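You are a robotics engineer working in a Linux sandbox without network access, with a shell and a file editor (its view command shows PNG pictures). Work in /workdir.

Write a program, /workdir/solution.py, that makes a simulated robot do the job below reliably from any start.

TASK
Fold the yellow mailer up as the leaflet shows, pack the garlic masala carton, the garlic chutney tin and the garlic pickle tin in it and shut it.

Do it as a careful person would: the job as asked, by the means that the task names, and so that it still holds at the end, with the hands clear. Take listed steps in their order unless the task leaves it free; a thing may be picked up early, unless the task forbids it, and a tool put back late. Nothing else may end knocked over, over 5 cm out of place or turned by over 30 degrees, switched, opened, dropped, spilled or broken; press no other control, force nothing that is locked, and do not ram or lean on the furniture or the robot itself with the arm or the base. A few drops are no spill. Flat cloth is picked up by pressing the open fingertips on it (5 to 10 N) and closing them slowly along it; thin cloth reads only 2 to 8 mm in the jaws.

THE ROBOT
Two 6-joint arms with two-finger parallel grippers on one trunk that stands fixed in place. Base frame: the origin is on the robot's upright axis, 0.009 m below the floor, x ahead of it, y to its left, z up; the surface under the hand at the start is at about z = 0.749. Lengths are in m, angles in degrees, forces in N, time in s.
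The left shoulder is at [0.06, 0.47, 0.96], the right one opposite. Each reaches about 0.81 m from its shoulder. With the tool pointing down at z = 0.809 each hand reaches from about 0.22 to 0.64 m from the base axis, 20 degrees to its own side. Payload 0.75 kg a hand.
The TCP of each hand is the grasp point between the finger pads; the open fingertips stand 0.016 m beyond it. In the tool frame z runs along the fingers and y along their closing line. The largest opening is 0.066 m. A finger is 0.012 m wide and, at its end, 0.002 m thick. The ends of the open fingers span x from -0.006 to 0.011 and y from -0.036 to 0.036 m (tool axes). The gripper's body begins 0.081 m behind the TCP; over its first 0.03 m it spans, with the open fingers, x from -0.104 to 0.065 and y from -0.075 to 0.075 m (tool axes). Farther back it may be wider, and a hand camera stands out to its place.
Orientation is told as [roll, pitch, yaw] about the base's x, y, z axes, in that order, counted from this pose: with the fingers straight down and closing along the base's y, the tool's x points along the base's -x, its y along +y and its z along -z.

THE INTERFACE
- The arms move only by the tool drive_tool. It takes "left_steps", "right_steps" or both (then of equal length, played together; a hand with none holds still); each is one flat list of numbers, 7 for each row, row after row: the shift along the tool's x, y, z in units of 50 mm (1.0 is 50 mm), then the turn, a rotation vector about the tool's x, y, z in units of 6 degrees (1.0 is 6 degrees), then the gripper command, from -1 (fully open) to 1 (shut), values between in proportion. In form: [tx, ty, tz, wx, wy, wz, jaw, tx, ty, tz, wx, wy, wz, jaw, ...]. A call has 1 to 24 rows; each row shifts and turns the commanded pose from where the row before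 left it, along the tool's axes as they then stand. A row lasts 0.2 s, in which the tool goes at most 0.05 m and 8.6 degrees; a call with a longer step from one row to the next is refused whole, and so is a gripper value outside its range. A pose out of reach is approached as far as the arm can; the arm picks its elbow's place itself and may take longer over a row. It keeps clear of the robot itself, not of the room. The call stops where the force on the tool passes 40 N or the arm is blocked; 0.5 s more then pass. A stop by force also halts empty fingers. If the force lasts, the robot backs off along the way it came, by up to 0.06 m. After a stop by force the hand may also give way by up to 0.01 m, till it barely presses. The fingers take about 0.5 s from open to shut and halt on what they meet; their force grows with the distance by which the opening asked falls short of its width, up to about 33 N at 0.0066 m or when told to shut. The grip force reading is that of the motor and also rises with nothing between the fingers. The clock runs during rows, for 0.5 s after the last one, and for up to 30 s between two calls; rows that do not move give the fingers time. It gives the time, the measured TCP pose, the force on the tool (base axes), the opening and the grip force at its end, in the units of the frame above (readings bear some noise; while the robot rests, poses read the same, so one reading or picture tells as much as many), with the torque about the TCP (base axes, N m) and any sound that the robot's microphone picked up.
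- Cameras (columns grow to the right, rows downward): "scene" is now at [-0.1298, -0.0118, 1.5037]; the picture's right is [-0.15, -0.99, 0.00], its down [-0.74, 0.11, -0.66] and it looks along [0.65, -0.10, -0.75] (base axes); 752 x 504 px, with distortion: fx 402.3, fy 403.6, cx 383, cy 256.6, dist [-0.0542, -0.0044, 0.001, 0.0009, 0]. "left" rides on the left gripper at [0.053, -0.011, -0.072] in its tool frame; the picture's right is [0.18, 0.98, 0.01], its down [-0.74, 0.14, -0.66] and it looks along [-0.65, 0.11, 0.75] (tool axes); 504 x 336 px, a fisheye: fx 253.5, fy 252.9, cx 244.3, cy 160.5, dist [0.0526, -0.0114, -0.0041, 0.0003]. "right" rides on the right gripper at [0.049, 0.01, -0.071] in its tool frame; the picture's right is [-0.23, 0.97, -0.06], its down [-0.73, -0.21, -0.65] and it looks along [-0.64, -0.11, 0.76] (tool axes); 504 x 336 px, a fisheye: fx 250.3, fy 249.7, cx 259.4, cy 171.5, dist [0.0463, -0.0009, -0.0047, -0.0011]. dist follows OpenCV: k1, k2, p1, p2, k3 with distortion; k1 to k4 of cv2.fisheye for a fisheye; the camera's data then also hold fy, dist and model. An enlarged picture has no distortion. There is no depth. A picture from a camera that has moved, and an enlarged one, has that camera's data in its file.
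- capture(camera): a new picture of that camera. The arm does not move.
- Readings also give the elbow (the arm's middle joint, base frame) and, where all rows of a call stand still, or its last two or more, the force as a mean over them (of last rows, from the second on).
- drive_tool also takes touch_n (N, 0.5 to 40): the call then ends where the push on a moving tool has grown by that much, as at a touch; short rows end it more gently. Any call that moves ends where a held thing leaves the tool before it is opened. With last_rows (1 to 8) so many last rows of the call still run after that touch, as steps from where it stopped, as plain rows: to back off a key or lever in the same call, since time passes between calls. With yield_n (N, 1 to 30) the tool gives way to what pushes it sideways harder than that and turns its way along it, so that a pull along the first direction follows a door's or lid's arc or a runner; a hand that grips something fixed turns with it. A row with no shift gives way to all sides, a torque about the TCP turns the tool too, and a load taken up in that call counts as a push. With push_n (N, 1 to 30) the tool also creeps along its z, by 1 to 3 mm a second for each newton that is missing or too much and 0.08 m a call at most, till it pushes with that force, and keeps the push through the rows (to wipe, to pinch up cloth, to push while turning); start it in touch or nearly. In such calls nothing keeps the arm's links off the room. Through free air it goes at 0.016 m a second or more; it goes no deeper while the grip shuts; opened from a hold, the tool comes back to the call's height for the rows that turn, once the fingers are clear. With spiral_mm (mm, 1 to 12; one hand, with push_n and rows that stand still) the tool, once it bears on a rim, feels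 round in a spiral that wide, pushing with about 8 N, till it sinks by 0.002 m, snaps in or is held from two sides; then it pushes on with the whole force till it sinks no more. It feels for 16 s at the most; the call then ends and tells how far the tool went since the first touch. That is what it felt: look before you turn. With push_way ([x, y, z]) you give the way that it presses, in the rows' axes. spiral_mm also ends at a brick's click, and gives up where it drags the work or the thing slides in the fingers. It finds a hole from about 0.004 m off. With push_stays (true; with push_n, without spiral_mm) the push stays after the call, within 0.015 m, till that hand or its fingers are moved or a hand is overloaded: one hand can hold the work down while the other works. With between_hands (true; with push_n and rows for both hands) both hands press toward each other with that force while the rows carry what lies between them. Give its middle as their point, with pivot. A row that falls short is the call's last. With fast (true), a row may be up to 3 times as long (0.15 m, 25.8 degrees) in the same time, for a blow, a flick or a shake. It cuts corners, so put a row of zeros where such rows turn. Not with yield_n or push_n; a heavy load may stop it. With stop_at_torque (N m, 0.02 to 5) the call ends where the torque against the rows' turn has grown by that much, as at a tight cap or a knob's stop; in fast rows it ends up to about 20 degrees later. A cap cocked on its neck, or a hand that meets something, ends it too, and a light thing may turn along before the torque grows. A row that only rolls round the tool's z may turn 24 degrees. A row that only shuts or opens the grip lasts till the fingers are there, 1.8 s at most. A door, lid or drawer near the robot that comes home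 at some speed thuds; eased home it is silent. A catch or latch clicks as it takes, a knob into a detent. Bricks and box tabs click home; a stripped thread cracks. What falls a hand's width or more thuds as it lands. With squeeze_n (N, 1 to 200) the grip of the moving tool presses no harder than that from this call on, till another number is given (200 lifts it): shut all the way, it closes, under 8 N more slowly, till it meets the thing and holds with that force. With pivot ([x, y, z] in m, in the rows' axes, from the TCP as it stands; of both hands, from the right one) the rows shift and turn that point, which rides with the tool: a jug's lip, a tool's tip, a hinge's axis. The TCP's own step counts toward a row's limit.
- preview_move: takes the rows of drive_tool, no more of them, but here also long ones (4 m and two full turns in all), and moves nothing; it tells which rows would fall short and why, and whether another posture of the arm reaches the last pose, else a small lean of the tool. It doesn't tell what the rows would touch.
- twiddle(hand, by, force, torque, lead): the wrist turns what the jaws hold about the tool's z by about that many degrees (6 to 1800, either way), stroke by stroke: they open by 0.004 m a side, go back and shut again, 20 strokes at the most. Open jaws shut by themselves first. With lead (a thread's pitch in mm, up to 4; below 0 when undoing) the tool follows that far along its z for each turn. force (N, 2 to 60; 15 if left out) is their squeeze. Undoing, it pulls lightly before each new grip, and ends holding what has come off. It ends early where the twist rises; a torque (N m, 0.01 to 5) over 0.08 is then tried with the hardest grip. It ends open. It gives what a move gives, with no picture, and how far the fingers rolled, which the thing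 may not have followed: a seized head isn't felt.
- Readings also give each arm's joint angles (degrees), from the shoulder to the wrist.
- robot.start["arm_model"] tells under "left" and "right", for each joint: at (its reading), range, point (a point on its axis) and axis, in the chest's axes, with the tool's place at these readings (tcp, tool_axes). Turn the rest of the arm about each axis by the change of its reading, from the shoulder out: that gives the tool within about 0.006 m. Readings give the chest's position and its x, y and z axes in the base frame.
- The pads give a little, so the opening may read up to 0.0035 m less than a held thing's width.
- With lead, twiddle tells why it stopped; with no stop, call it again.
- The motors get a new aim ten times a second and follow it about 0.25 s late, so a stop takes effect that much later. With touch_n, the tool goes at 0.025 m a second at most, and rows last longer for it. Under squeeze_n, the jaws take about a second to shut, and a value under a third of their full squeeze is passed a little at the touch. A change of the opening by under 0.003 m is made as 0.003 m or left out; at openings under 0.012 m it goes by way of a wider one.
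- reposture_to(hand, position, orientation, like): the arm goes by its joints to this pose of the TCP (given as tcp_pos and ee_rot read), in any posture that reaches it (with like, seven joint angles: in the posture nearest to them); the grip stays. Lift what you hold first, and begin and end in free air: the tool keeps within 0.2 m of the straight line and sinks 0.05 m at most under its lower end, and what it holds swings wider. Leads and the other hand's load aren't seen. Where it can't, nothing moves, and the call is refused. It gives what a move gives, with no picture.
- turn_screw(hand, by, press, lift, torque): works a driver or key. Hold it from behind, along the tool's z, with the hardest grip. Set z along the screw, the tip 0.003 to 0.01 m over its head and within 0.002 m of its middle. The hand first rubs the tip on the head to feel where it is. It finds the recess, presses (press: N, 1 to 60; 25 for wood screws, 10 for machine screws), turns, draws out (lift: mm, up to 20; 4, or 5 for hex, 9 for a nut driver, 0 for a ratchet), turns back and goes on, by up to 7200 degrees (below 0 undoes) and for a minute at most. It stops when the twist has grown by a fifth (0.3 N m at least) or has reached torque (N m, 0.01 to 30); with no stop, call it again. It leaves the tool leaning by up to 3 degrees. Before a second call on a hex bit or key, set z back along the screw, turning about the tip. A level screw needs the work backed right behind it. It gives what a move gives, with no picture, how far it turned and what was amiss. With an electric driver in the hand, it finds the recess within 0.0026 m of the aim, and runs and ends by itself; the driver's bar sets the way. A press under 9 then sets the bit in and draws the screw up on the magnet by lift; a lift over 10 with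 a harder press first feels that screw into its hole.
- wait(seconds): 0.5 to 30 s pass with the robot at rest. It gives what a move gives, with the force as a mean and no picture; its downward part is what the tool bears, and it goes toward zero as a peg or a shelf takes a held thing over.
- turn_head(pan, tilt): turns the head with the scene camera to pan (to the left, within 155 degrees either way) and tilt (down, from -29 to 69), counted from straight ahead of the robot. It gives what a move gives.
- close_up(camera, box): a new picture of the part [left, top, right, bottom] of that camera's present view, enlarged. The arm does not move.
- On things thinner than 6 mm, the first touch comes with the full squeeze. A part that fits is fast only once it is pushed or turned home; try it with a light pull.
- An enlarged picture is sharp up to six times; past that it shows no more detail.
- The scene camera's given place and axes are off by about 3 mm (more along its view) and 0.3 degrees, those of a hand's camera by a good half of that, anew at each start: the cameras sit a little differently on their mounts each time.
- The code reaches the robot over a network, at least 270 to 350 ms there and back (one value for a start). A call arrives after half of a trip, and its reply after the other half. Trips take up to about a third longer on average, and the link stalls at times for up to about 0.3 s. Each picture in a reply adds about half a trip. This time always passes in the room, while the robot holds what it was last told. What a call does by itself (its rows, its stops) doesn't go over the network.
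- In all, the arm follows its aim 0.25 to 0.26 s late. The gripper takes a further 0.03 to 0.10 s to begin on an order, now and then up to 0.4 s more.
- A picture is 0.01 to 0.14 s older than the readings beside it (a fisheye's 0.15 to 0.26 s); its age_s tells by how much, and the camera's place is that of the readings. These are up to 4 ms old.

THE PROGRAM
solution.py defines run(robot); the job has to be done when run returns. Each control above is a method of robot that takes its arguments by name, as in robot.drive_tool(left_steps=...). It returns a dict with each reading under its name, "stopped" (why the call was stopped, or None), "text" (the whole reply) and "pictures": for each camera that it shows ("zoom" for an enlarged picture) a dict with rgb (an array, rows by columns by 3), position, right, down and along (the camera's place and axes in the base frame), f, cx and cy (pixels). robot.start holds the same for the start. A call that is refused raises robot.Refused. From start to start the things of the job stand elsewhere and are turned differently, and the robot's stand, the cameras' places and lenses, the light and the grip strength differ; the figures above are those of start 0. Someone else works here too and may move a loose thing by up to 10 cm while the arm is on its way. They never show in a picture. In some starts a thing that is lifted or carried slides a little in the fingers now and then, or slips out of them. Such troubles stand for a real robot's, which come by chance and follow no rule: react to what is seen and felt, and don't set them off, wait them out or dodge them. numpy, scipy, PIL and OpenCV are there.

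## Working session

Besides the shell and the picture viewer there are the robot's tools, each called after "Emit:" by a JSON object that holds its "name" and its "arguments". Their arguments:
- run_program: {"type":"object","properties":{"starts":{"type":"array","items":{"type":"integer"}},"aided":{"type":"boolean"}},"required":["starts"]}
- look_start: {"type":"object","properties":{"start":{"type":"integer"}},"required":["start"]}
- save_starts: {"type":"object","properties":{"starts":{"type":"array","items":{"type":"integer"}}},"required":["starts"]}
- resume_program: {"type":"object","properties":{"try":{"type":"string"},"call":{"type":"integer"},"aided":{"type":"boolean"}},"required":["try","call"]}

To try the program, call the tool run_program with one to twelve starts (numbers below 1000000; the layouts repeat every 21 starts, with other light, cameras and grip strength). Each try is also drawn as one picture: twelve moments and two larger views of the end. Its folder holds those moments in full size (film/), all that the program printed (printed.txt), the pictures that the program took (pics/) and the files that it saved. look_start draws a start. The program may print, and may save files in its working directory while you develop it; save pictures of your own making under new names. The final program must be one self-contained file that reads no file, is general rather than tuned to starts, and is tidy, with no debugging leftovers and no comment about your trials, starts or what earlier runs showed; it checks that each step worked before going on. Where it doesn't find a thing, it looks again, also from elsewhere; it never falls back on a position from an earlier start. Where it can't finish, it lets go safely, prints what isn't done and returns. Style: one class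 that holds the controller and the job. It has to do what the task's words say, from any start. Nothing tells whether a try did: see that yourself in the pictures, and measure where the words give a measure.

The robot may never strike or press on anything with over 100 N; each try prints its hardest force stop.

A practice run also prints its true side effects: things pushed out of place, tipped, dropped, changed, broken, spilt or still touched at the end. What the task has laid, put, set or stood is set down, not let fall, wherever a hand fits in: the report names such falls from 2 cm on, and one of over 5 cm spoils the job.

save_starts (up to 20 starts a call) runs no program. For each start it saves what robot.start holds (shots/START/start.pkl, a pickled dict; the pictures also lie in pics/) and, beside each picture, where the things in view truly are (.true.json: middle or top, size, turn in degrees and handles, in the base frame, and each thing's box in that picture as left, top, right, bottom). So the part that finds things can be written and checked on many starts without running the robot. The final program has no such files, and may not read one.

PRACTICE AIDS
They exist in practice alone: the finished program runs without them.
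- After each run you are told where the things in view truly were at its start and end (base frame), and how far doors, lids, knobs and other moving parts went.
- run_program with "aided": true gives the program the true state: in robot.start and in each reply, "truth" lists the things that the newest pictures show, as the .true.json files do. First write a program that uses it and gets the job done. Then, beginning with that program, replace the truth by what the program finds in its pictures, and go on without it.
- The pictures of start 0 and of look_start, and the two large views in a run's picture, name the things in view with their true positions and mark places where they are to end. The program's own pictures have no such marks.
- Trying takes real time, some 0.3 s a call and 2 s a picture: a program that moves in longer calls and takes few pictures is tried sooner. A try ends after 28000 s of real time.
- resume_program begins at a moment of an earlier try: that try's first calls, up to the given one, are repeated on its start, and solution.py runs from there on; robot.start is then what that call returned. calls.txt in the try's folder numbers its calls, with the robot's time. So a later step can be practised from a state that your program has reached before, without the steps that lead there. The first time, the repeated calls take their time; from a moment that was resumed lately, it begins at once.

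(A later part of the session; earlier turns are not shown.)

```bash
cd /workdir && ls && ls exp tools
```

```text
003_start0_fit.pkl
004_start3_fit.pkl
exp
pics
runs
shots
solution.py
src
start0
tools
v
exp:
base.py
e1.py
e10.py
e11.py
e12.py
e13.py
e14.py
e15.py
e16.py
e17.py
e18.py
e19.py
e2.py
e3.py
e4.py
e5.py
e6.py
e7.py
e8.py
e9.py
lib0.py
lib1.py
lib2.py
lib3.py

tools:
calfit.py
flatfit.py
fric.py
geo.py
geo2.py
kin.py
last.sh
mk.py
mk3.py
mont.py
rect.py
```

```bash
cd /workdir && cat exp/lib3.py
```

```text
import numpy as np, pickle, time
from scipy.spatial.transform import Rotation as Rot
np.set_printoptions(precision=1,suppress=True,linewidth=200)
SIDE={'left':1,'right':-1}; L,R='left','right'; OTHER={L:R,R:L}
DOWN=np.diag([-1.,1,-1]); UPPER=np.array([59.55,0,300]); FORE=300.; WRIST=199.7; TIP=np.array([2.5,0,16])
def cs(a): return np.cos(np.radians(a))
def sn(a): return np.sin(np.radians(a))
def rot(ax,a):
    c,s=cs(a),sn(a)
    return np.array({'x':[[1,0,0],[0,c,-s],[0,s,c]],'y':[[c,0,s],[0,1,0],[-s,0,c]],'z':[[c,-s,0],[s,c,0],[0,0,1]]}[ax])
def pose(p=(0,0,0),R=np.eye(3)):
    T=np.eye(4); T[:3,:3]=R; T[:3,3]=p; return T
inv=np.linalg.inv; norm=np.linalg.norm
def rv(R): return Rot.from_matrix(R).as_rotvec(degrees=True)
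def wrap(a): return (a+180)%360-180
def fk(h,q):
    s=-SIDE[h]; R=rot('z',s*q[0])@rot('y',q[1]); p=np.array([60,470*SIDE[h],960])+R@UPPER
    R=R@rot('y',q[2]); p=p+R[:,2]*FORE
    R=R@rot('z',s*q[3])@rot('y',q[4])@rot('z',s*q[5]); return pose(p+R[:,2]*WRIST,R)
def ik(h,T,bend=1):
    s=-SIDE[h]; w=T[:3,3]-T[:3,2]*WRIST-[60,470*SIDE[h],960]
    a=np.degrees(np.arctan2(w[1],w[0])); r=np.hypot(w[0],w[1]); d=np.hypot(r,w[2]); l1=norm(UPPER); l2=FORE
    b=np.degrees(np.arctan2(r,w[2])); u=b-np.degrees(np.arccos(np.clip((l1*l1+d*d-l2*l2)/(2*l1*d),-1,1))); f=b+np.degrees(np.arccos(np.clip((l2*l2+d*d-l1*l1)/(2*l2*d),-1,1)))
    q2=u-np.degrees(np.arctan2(UPPER[0],UPPER[2])); M=(rot('z',a)@rot('y',f)).T@T[:3,:3]; N=M*bend
    return np.array([s*a,q2,f-q2,s*np.degrees(np.arctan2(N[1,2],N[0,2])),bend*np.degrees(np.arccos(min(1,M[2,2]))),s*np.degrees(np.arctan2(N[2,1],-N[2,0]))])
KP=np.array([43,265,227,10,37,10.4])
def jac(h,q):
    f=lambda q:(fk(h,q)@[*TIP,1])[:3]; p=f(q)
    return np.array([f(q+d)-p for d in np.eye(6)*.01]).T/1e3/np.radians(.01)
def blend(A,B,t): return pose(A[:3,3]+(B[:3,3]-A[:3,3])*t,A[:3,:3]@Rot.from_rotvec(rv(A[:3,:3].T@B[:3,:3])*t,degrees=True).as_matrix())
def apart(A,B,step,turn): return max(norm((A-B)[:3,3])/step,norm(rv(A[:3,:3].T@B[:3,:3]))/turn)
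HINGE=dict(b=(None,61.5,0),f=(None,61.5,180),l=('b',124.8,0),k=('l',244.8,0),be=('b',95,90),fe=('f',95,90),w=('l',87,90),o=(None,98.1,90),t=('o',161.3,90),i=('t',168.1,90))
def frame(n,A):
    if n is None: return np.eye(4)
    p,d,az=HINGE[n]; Z=pose(R=rot('z',az))@pose([d,0,0]); return frame(p,A)@Z@pose(R=rot('y',-A.get(n,0)))@inv(Z)
def hand(p,tilt=0,az=90,spin=0): return pose(p,rot('z',az-90)@rot('x',-tilt)@rot('z',spin)@DOWN)
NAMES={'back wall':'b','front wall':'f','lid':'l','tuck flap':'k','back ear':'be','front ear':'fe','lid wing':'w','outer wall':'o','wall top':'t','inner wall':'i'}
class Counted:
    def __init__(s,r,n): s.r=r; s.n=n; s.start=r.start; s.Refused=r.Refused
    def __getattr__(s,k):
        def f(**kw):
            o=getattr(s.r,k)(**kw); s.n+=1; return o
        return f
STATE=None; DRY=False
OFF={R:[0,2,-1.8],L:[0,0,1.0]}
class B:
    def __init__(s,robot):
        s.r=Counted(robot,0); s.last=robot.start; s.done=[]; s.ang={h:dict.fromkeys(HINGE,0.) for h in SIDE}
        s.__dict__.update(pickle.loads(STATE)); s.r.n=s.n
    def mark(s,name):
        s.done.append(name); s.n=s.r.n; d={k:v for k,v in s.__dict__.items() if k!='r'}; d['last']={k:v for k,v in s.last.items() if k not in('pictures','arm_model')}
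        pickle.dump(d,open(f'state_{name}.pkl','wb')); print('MARK',name,s.n)
    def bend(s,h): return 1 if s.want[h][4]>0 else -1
    def read(s,h): return pose(np.array(s.last[h+'_tcp_pos'])*1e3,Rot.from_euler('xyz',s.last[h+'_ee_rot'],degrees=True).as_matrix()@DOWN)
    def joints(s,h): return ik(h,s.read(h),1 if s.last[h+'_joint angles'][4]>0 else -1) if len(s.last[h+'_joint angles'])==6 else ik(h,s.read(h),1 if s.last[h+'_joint angles'][5]>0 else -1)
    def tip(s,h,q=None): return fk(h,(s.joints(h) if q is None else q)+s.delta[h])@pose(TIP)
    def at(s,h,T,gap=0,F=(0,0,0),M=None):
        M=s.M if M is None else M; S=np.diag([1,SIDE[h],1,1])
        return pose(OFF[h])@M@S@T@S,gap,(M@S)[:3,:3]@F
    def local(s,h,q=None):
        S=np.diag([1,SIDE[h],1,1]); return S@inv(pose(OFF[h])@s.M)@s.tip(h,q)@S
    def err(s,h): return (s.local(h)-s.local(h,s.want[h]))[:3,3]
    def by(s,h,d=(0,0,0),back=0,gap=None): return s.at(h,pose(d)@s.local(h,s.want[h])@pose([0,0,-back]),s.gap[h] if gap is None else gap)
    def solve(s,h,T,bend=None): return ik(h,T@pose(-TIP),bend or s.bend(h))-s.delta[h]
    def move(s,way,step=25,turn=6,**kw):
        way={h:(w if isinstance(w,list) else [w]) for h,w in way.items()}; plan=[]
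        now={h:(s.tip(h,s.want[h]),s.gap[h],s.F[h]) for h in way}
        for k in range(max(map(len,way.values()))):
            tg={h:w[min(k,len(w)-1)] for h,w in way.items()}
            n=int(np.ceil(max(max(apart(now[h][0],T,step,turn),norm(F-now[h][2])/2,.1) for h,(T,g,F) in tg.items())))
            for t in np.arange(1,n+1)/n:
                plan.append({h:(s.solve(h,blend(now[h][0],T,t)),now[h][1]+(g-now[h][1])*t,now[h][2]+(F-now[h][2])*t) for h,(T,g,F) in tg.items()})
            now=tg
        return s.play(plan,**kw)
    def swing(s,goals):
        """joint-space transit; goals: hand -> list of (q, gap)"""
        P={}
        for h,way in goals.items():
            q=s.want[h]; P[h]=[]
            for g,gap in way:
                for v in [g]:
                    u=np.linspace(q,v,9); n=int(np.ceil(max(8*max(apart(fk(h,a),fk(h,b),42,7.8) for a,b in zip(u,u[1:])),abs(v-q).max()/14,.1)))
                    P[h]+=[(k,gap,np.zeros(3)) for k in np.linspace(q,v,n+1)[1:]]; q=v
        return s.play([{h:p[min(i,len(p)-1)] for h,p in P.items()} for i in range(max(map(len,P.values())))])
    def play(s,plan,still=0,free=False,**kw):
        rows={h:[] for h in plan[0]}; s.plan=plan
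        for P in plan:
            A={}
            for h,(q,s.gap[h],s.F[h]) in P.items():
                s.slip[h]=np.clip(s.slip[h]+(q-s.want[h])/.08,-1,1); s.want[h]=q
                load=sn(q[1]+11)+.5*sn(q[1]+q[2]); half=np.array([.15,.2+.5*load,.37,.22,.2,.18]); mid=np.array([0,half[1]-.38,-.05,0,.15,0])
                A[h]=fk(h,q-mid-s.bias[h]+half*s.slip[h]+np.degrees(jac(h,q).T@s.F[h]/KP))
            m=int(np.ceil(max(max(apart(A[h],s.aim[h],48,8.4),.1) for h in A)))
            for h in A:
                for j in range(m):
                    N=blend(s.aim[h],A[h],1/(m-j)); D=inv(s.aim[h])@N; s.aim[h]=N
                    rows[h].append([*(D[:3,3]/50),*(rv(D[:3,:3])/6),1-s.gap[h]/33])
        for h in rows: rows[h]+=[[0]*6+rows[h][-1][6:]]*still
        for i in range(0,len(rows[h]),24):
            s.last=r=s.r.drive_tool(**{h+'_steps':[float(x) for row in rows[h][i:i+24] for x in row] for h in rows},**kw)
            extra=[l[:170] for l in r['text'].split('\n') if l and not l.startswith(('left_','right_','clock','chest','head','stops so')) and 'joints allow' not in l]
            if extra and s.__dict__.get('said',-9)<s.r.n-3: print('  !',extra)
            if extra: s.said=s.r.n
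            if r['stopped'] or 'out of reach' in r['text']:
                for h in rows: s.aim[h]=s.read(h); s.want[h]=s.joints(h); s.F[h]=np.zeros(3)
                return False
        for h in rows:
            d=s.joints(h)-s.want[h]
            if abs(d).max()>12: print('  !joints',h,s.last[h+'_joint angles'],s.want[h]); raise SystemExit
            if free: s.bias[h]+=.7*d
        return True
    def wait(s,t): s.last=s.r.wait(seconds=t)
    def note(s,r):
        o=''
        for t in sorted(r.get('truth',[]),key=lambda t:t['name']):
            if t['name']=='yellow mailer': o+=f" M{(inv(s.M)@[*np.array(t['centre'])*1e3,1])[:3].round().astype(int)} y{t['yaw']+90-rv(s.M[:3,:3])[2]:.0f}"+(f" t{t['tilt']}" if t['tilt'] else '')
            elif 'now' in t:
                w=t['name'].split()[2:]; hs=[w.pop(0)] if w[0] in SIDE else list(SIDE); k=NAMES[' '.join(w)]
                if abs(t['now']-s.__dict__.setdefault('told',{}).get(t['name'],0))>1.9: o+=f" {hs[0][0].upper() if len(hs)==1 else ''}{k}{t['now']:.0f}"; s.told[t['name']]=t['now']
                for h in hs: s.ang[h][k]=t['now']
        return o
    def rep(s,tag,pic=False,hands=SIDE):
        r=s.last
        if pic:
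            c=s.cam
            d=(s.M@[20,0,60,1])[:3]/1e3-c['position']; u=c['cx']+c['f']*(d@c['right'])/(d@c['along']); v=c['cy']+c['f']*(d@c['down'])/(d@c['along'])
            r=s.r.close_up(camera='scene',box=[int(u-126),int(v-84),int(u+126),int(v+84)]) if pic==1 else s.r.capture(camera=pic)
        o=f"{tag} #{s.r.n}"+''.join(f" {h[0]}{s.err(h).round().astype(int)} w{s.last[h+'_gripper_width']*1e3:.1f}" for h in hands)
        print(' '.join((o+s.note(r)).split()).replace('[ ','['))
    def sync(b):
        r=b.r.capture(camera='scene'); b.T={t['name']:t for t in r['truth']}; o=b.note(r)
        if o: print('sync',' '.join(o.split()))
        t=b.T.get('yellow mailer')
        if t: b.M=pose([*np.array(t['centre'][:2])*1e3,741.3],rot('z',t['yaw']+90))
    def set(b,h,/,**A):
        for k,v in A.items():
            for g in (SIDE if k in 'bflk' else [h]): b.ang[g][k]=v
    # ---- primitives
    def go(b,goals):
        for h,(tg,bend) in goals.items():
            q=b.solve(h,tg[0],bend); q0=b.want[h]; arm=[8,12,98]; g=tg[1]
            if bend!=b.bend(h):
                m=(q[5]+q0[5])/2; b.swing({h:[(np.r_[arm,q0[3:]],g),(np.r_[arm,0,-25*bend,m],g)]})
                b.want[h]=k=np.r_[arm,0,25*bend,m]; T=fk(h,k)
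                b.last=b.r.reposture_to(hand=h,position=list(T[:3,3]/1e3),orientation=list(Rot.from_matrix(T[:3,:3]@DOWN).as_euler('xyz',degrees=True)),like=[float(x) for x in np.insert(k,2,0)]); b.aim[h]=T
                if not DRY: print('repost',b.joints(h)-k)
                b.swing({h:[(np.r_[arm,q[3:]],g),(q,g)]})
            elif abs(q-q0)[3:].max()<50: b.swing({h:[(q,g)]})
            else: b.swing({h:[(np.r_[arm,q0[3:]],g),(np.r_[arm,q[3:]],g),(q,g)]})
    def park(b,h): b.swing({h:[(np.r_[8,12,98,b.want[h][3:]],b.gap[h])]})
    def hold(b,h,x=0,y=153,N=8,tilt=27):
        at=lambda z,dy=0,F=0:b.at(h,hand([x,y+dy,z],tilt,spin=-90),56,(0,0,-F))
        b.go({h:(at(80,35),1)}); b.move({h:at(30)},free=True); b.move({h:at(11)},free=True); b.move({h:[at(4),at(4,0,N)]},step=3)
    def unhold(b,h,park=True):
        b.move({h:[b.by(h,(0,0,12)),b.by(h,(0,30,65))]},step=15)
        if park: b.park(h)
    def lift(b,h,x,y,r,key,top=60,N=3):
        at=lambda a,du,dz,N=0:b.at(h,hand([x,y+r*cs(a)+du,r*sn(a)+dz],7),0,(0,-N,0))
        b.go({h:(at(0,25,70),1)})
        for k in range(4):
            b.move({h:at(0,10,20)},free=True,squeeze_n=200); b.move({h:at(0,9,5)},free=True); b.move({h:at(0,9,-3.5-k)},step=3); z0=-3.5-k+b.err(h)[2]; b.rep(f'land {z0:.1f}',0,[h])
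            b.move({h:at(0,2,z0-1.5,N)},step=2); b.rep('push',0,[h]); b.move({h:at(0,2,z0+4,N)},step=1)
            b.move({h:[at(a,2,z0,N*np.interp(a,(0,20,60),(1,1,.6))) for a in np.linspace(0,top,6)[1:]]},step=3); b.rep('lift',0,[h])
            b.move({h:[at(top/2,4,0),at(top/2,25,5),at(top/2,35,50)]},step=12); b.sync()
            if DRY: b.set(h,**{key:top/2})
            if b.ang[h][key]>top/4: return
        raise SystemExit
    def carry(b,h,M):
        panel,G=b.grip[h]; M0=b.M; T=frame(panel,b.cmd[h])@G; b.carrying=True
        b.move({h:[b.at(h,T,M=blend(M0,M,t)) for t in np.linspace(0,1,5)[1:]]},step=12,turn=4); b.M=M; b.carrying=False
    def pinch(b,h,panel,xy,az,bend,/,spin=0,gap=40,back=55,**A):
        b.grip=b.__dict__.get('grip',{}); b.grip[h]=(panel,hand([*xy,0],90,az,spin)); b.cmd=b.__dict__.get('cmd',{}); b.cmd[h]={**b.ang[h],**A}
        T=frame(panel,b.cmd[h])@b.grip[h][1]; N=frame(panel,b.ang[h])@b.grip[h][1]
        def at(d,z=0,g=gap):
            p=(N@[0,0,-d,1])[:3]; p[2]=z+max(p[2],4+abs(T[2,1])*gap/2); return b.at(h,pose(p,T[:3,:3]),g)
        b.go({h:(at(back+15,25),bend)}); b.move({h:at(back)},free=True); b.move({h:[at(25),at(0)]},step=14); b.rep('open',0,[h]); b.move({h:at(0,0,8)},still=1,squeeze_n=200); b.move({h:b.at(h,T)},still=2); b.set(h,**b.cmd[h])
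        if b.last[h+'_gripper_width']<.0008 and not DRY: b.rep('MISSED',1); raise SystemExit
    def turn(b,h,*keys,step=8,turn=5,**kw):
        panel,G=b.grip[h]
        for K in keys:
            A=b.cmd[h]; way=[]
            n=int(np.ceil(max(abs(K[k]-A[k]) for k in K)/turn+.01)); As=[{**A,**{k:A[k]+(K[k]-A[k])*t for k in K}} for t in np.arange(1,n+1)/n]
            b.dryang=(h,As); b.move({h:[b.at(h,frame(panel,a)@G) for a in As]},step=step*1.5,turn=8,**kw); b.dryang=None; b.cmd[h]=As[-1]; b.set(h,**K)
    def release(b,h,gap=30,back=60,then=(0,40,50)):
        b.move({h:b.by(h,gap=gap)},still=1); b.move({h:b.by(h,(0,0,8),back)},step=15); del b.grip[h]; b.move({h:b.by(h,then)})
def run(robot):
    b=B(robot)
    try:
        for f in STEPS:
            if f.__name__ not in b.done: f(b); b.mark(f.__name__)
    except SystemExit: pass
def spot(h,x,y,yaw): return pose([x,y*SIDE[h],741.3],rot('z',yaw*SIDE[h]))
```

```bash
cd /workdir && cat exp/e19.py && cat tools/mk3.py
```

```text
def leave(b,g): b.move({g:[b.by(g,(0,0,15)),b.by(g,(-10,110,60))]})
def grab(b,h,x=-35,lean=26):
    T=pose([x,94.7,42],rot('y',-lean))@hand([0,0,0])
    b.go({h:(b.at(h,pose([-20,60,70])@T,34),1)}); b.move({h:b.at(h,pose([-10,0,40])@T,34)},free=True); b.move({h:b.at(h,T,34)}); b.move({h:b.at(h,T)},still=3); b.move({h:b.at(h,T,0,(0,0,-8))})
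def ungrab(b,h): b.move({h:b.by(h)}); b.move({h:b.by(h,gap=30)},still=2); b.move({h:[b.by(h,(-15,0,40)),b.by(h,(-10,140,80))]})
def flap(b,h=R):
    g=OTHER[h]; leave(b,g); b.sync(); grab(b,g); b.sync()
    b.pinch(h,'k',(287,45),48,1,spin=180,gap=30,back=50); b.rep('pinched',0,[h]); b.turn(h,dict(k=60)); b.rep('60',0); b.turn(h,dict(k=100)); b.rep('top',1); b.wait(10)
    b.turn(h,dict(k=56)); b.release(h,gap=24,back=60,then=(0,30,50)); b.sync()
def cup(b,h,l,k,r=42,up=0,N=0,tilt=15,slack=0,lean=None):
    A={**b.ang[h],'l':l,'k':k}; b.set(h,l=l,k=k); q=(frame('k',A)@[244.8+r,0,-1.5,1])[:3]
    lid=A['b']+l-90; lean=lid if lean is None else lean; gap=min(66,(r*sn(k)+1.5-1.5*cs(k)+slack)/cs(lid-lean))
    return b.at(h,pose(q,rot('y',-lean))@hand([gap/2,0,up],tilt,spin=-90),gap,(0,0,-N))
def vee(b,h=R):
    k=b.ang[h]['k']; l=b.ang[h]['l']
    b.go({h:(b.at(h,hand([0,200,240],15,spin=-90),60),1)}); b.move({h:cup(b,h,l,k,46,up=30,slack=20)},free=True); b.move({h:cup(b,h,l,k,46,up=8,slack=20)},free=True)
    for K2,N,sl in((75,1,10),(95,3,5),(115,4,3),(132,3,0),(147,0,0)):
        b.move({h:[cup(b,h,l,k+(K2-k)*f,np.interp(K2,(95,130),(46,42)),N=N,slack=sl) for f in (.33,.67,1)]},step=4); k=K2; b.rep(f'{k}',1,[h])
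    b.wait(10); ungrab(b,OTHER[h]); b.sync()
def shut(b,h=R):
    l,k=0,147; b.set(h,b=90)
    for L2,K2,N in((15,147,8),(30,147,8),(45,145,5),(60,135,4),(72,112,4)):
        b.move({h:[cup(b,h,l+(L2-l)*f,k+(K2-k)*f,N=N,r=np.interp(L2,(45,72),(42,33)),lean=np.interp(l+(L2-l)*f,(0,30,45,72),(0,30,38,36))) for f in (.25,.5,.75,1)]},step=5); l,k=L2,K2; b.rep(f'{l},{k}',1,[h])
def press(b,h=R):
    def at(l,lean,gap,N=3,s=35):
        p=(frame('l',dict(b=90,l=l))@[244.8-s,0,-1.5,1])[:3]; b.set(h,l=l,k=95); return b.at(h,pose(p,rot('y',lean))@hand([-gap/2,0,0],15,spin=-90),gap,(0,0,-N))
    b.move({h:[at(74,-20,48),at(77,0,60)]},step=4,turn=4); b.rep('76',1,[h])
    for l,N in((84,4),(90,6),(91,14)): b.move({h:at(l,0,60,N)},step=3); b.rep(f'{l}',1,[h])
    b.move({h:b.by(h,(0,0,30))},step=2); b.move({h:b.by(h,(0,130,80))}); b.rep('free',1,[h]); b.wait(20); b.rep('later',1,[h])
STEPS=[flap,vee,shut,press]
"""mk3.py exp/eN.py run mark: builds solution.py (lib3 + experiment + saved state) and dry-runs it with clearance checks."""
import sys,pickle,json,numpy as np,cv2
src=open('/workdir/exp/lib3.py').read()+open(sys.argv[1]).read()
st=open(f'/workdir/runs/{sys.argv[2]}/state_{sys.argv[3]}.pkl','rb').read(); src+=f'\nSTATE={st!r}\n'; print('resume',sys.argv[2],'call',pickle.loads(st)['n'])
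open('/workdir/solution.py','w').write(src)
G={}; exec(src,G); globals().update({k:G[k] for k in 'fk pose Rot DOWN SIDE frame inv B'.split()})
def box(x,y,z,d=14): return np.array(np.meshgrid(*[np.linspace(a,b,int((b-a)/d)+2) for a,b in(x,y,z)])).reshape(3,-1).T
PARTS=dict(rail=box((-22,26),(-75,75),(-105,-74)),cam=box((40,62),(-20,20),(-83,-61)),d405=box((-108,-60),(-23,23),(-130,-88)),motor=box((-32,32),(-32,32),(-225,-110),22))
def fingers(g):
    o=[]
    for d in np.linspace(12,72,9):
        for x in(-3-d*.38,2,8+d*.24):
            for y in(d*.09,min(1.5+d*.46,28)): o+=[[x,g/2+y,16-d],[x,-g/2-y,16-d]]
    return np.array(o)
r=lambda a,b,c,d:[(a,c),(b,c),(b,d),(a,d)]
ear=[(65.8,95),(65.8,147.5),(69.5,151),(106,151),(119,127),(121.5,95)]
OUT=dict(b=r(61.5,124.8,-5,95),f=r(-124,-61.5,-5,95),l=r(124.8,244.8,-5,87),k=r(244.8,300,-5,82),be=ear,fe=[(-x,y) for x,y in ear],w=[(127,87),(131,100),(150,122),(176.5,140),(217,140),(237.5,87)],o=r(-61.5,61.5,98,161.3),i=r(-56,56,168,229))
def sd(P,poly):
    p=np.array(poly,float); e=np.roll(p,-1,0)-p; n=e[:,::-1]*[1,-1]/np.linalg.norm(e,axis=1)[:,None]; n*=np.sign(((p-p.mean(0))*n).sum(1))[:,None]
    return np.maximum((P[:,:2]@n.T-(p*n).sum(1)).max(1),abs(P[:,2])-1.5).min()
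class Fake:
    Refused=RuntimeError; start={'text':''}; t=0; seen=None
    def reply(s):
        b=s.b; o=dict(clock=s.t,text='',stopped=None,truth=[])
        for h in SIDE:
            T=fk(h,b.want[h]); o[h+'_tcp_pos']=T[:3,3]/1e3; o[h+'_ee_rot']=Rot.from_matrix(T[:3,:3]@DOWN).as_euler('xyz',degrees=True); o[h+'_gripper_width']=b.gap[h]/1e3; o[h+'_ft_force']=o[h+'_ft_torque']=[0,0,0]; o[h+'_grasp_force']=0; o[h+'_joint angles']=b.want[h]
        return o
    def drive_tool(s,**kw):
        b=s.b; s.t+=.9+.2*max(len(v) for k,v in kw.items() if 'steps' in k)/7
        if s.seen is b.plan: return s.reply()
        s.seen=b.plan; W={}
        def w(k,v,lim):
            if v<lim: W[k]=min(W.get(k,1e9),round(float(v)))
        for i,row in enumerate(b.plan):
            P={}
            for h in SIDE:
                q,g=row[h][:2] if h in row else (b.want[h],b.gap[h]); T=fk(h,q+b.delta[h]); parts={k:p@T[:3,:3].T+T[:3,3] for k,p in {**PARTS,'fing':fingers(g)}.items()}; P[h]=p=np.vstack(list(parts.values())); n=h[0]+' '
                if h in row:
                    w(n+'j2',70-q[1],5); w(n+'j3',q[2],25); w(n+'j5',min(126-q[4],q[4]+105),6); w(n+'roll',175-max(abs(q[3]),abs(q[5])),8)
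                    if abs(q[3])>1: w(n+'sing',abs(q[4]),15)
                    w(n+'deck',np.maximum(p[:,0]-178,p[:,2]-833).min(),12)
                elif not getattr(b,'dryang',None): continue
                for k,p in parts.items():
                    if k!='fing': w(n+k+' table',p[:,2].min()-740,6)
                    w(n+'leaflet',600+(p[:,2]-740)[p[:,0].argmax()]*.3-p[:,0].max(),0)
                    pm=np.c_[p,np.ones(len(p))]@inv(b.M).T
                    for side in ([] if getattr(b,'carrying',0) else SIDE):
                        A=dict(b.ang[side]); d=getattr(b,'dryang',None)
                        if d: A.update({k:v for k,v in d[1][min(len(d[1])-1,round((i+1)/len(b.plan)*len(d[1])-.5))].items() if side==d[0] or k in 'bflk'})
                        for name,poly in OUT.items():
                            w(f'{n}{k}-{side[0] if name not in "bflk" else ""}{name}',sd((pm*[1,SIDE[side],1,1])@inv(frame(name,A)).T,poly),-1.2 if k=='fing' else 5)
            w('hands',np.linalg.norm(P['left'][::2,None]-P['right'][::2],axis=2).min(),30)
        W={k:v for k,v in W.items() if 'fing' not in k or not getattr(b,'grip',{}).get({'l':'left','r':'right'}[k[0]])}
        if W: print('<'+', '.join(f'{k} {v}' for k,v in W.items())+'>',end=' ')
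        return s.reply()
    def wait(s,seconds): s.t+=seconds; return s.reply()
    def capture(s,**k): return s.reply()
    close_up=reposture_to=capture
f=Fake(); init=B.__init__
def ini(s,r): init(s,r); f.b=s
B.__init__=ini; B.rep=lambda s,tag,*a,**k:print(tag,end=' | '); B.mark=lambda s,n:print('MARK',n); G['DRY']=True
G['run'](f); print('time',round(f.t))
```

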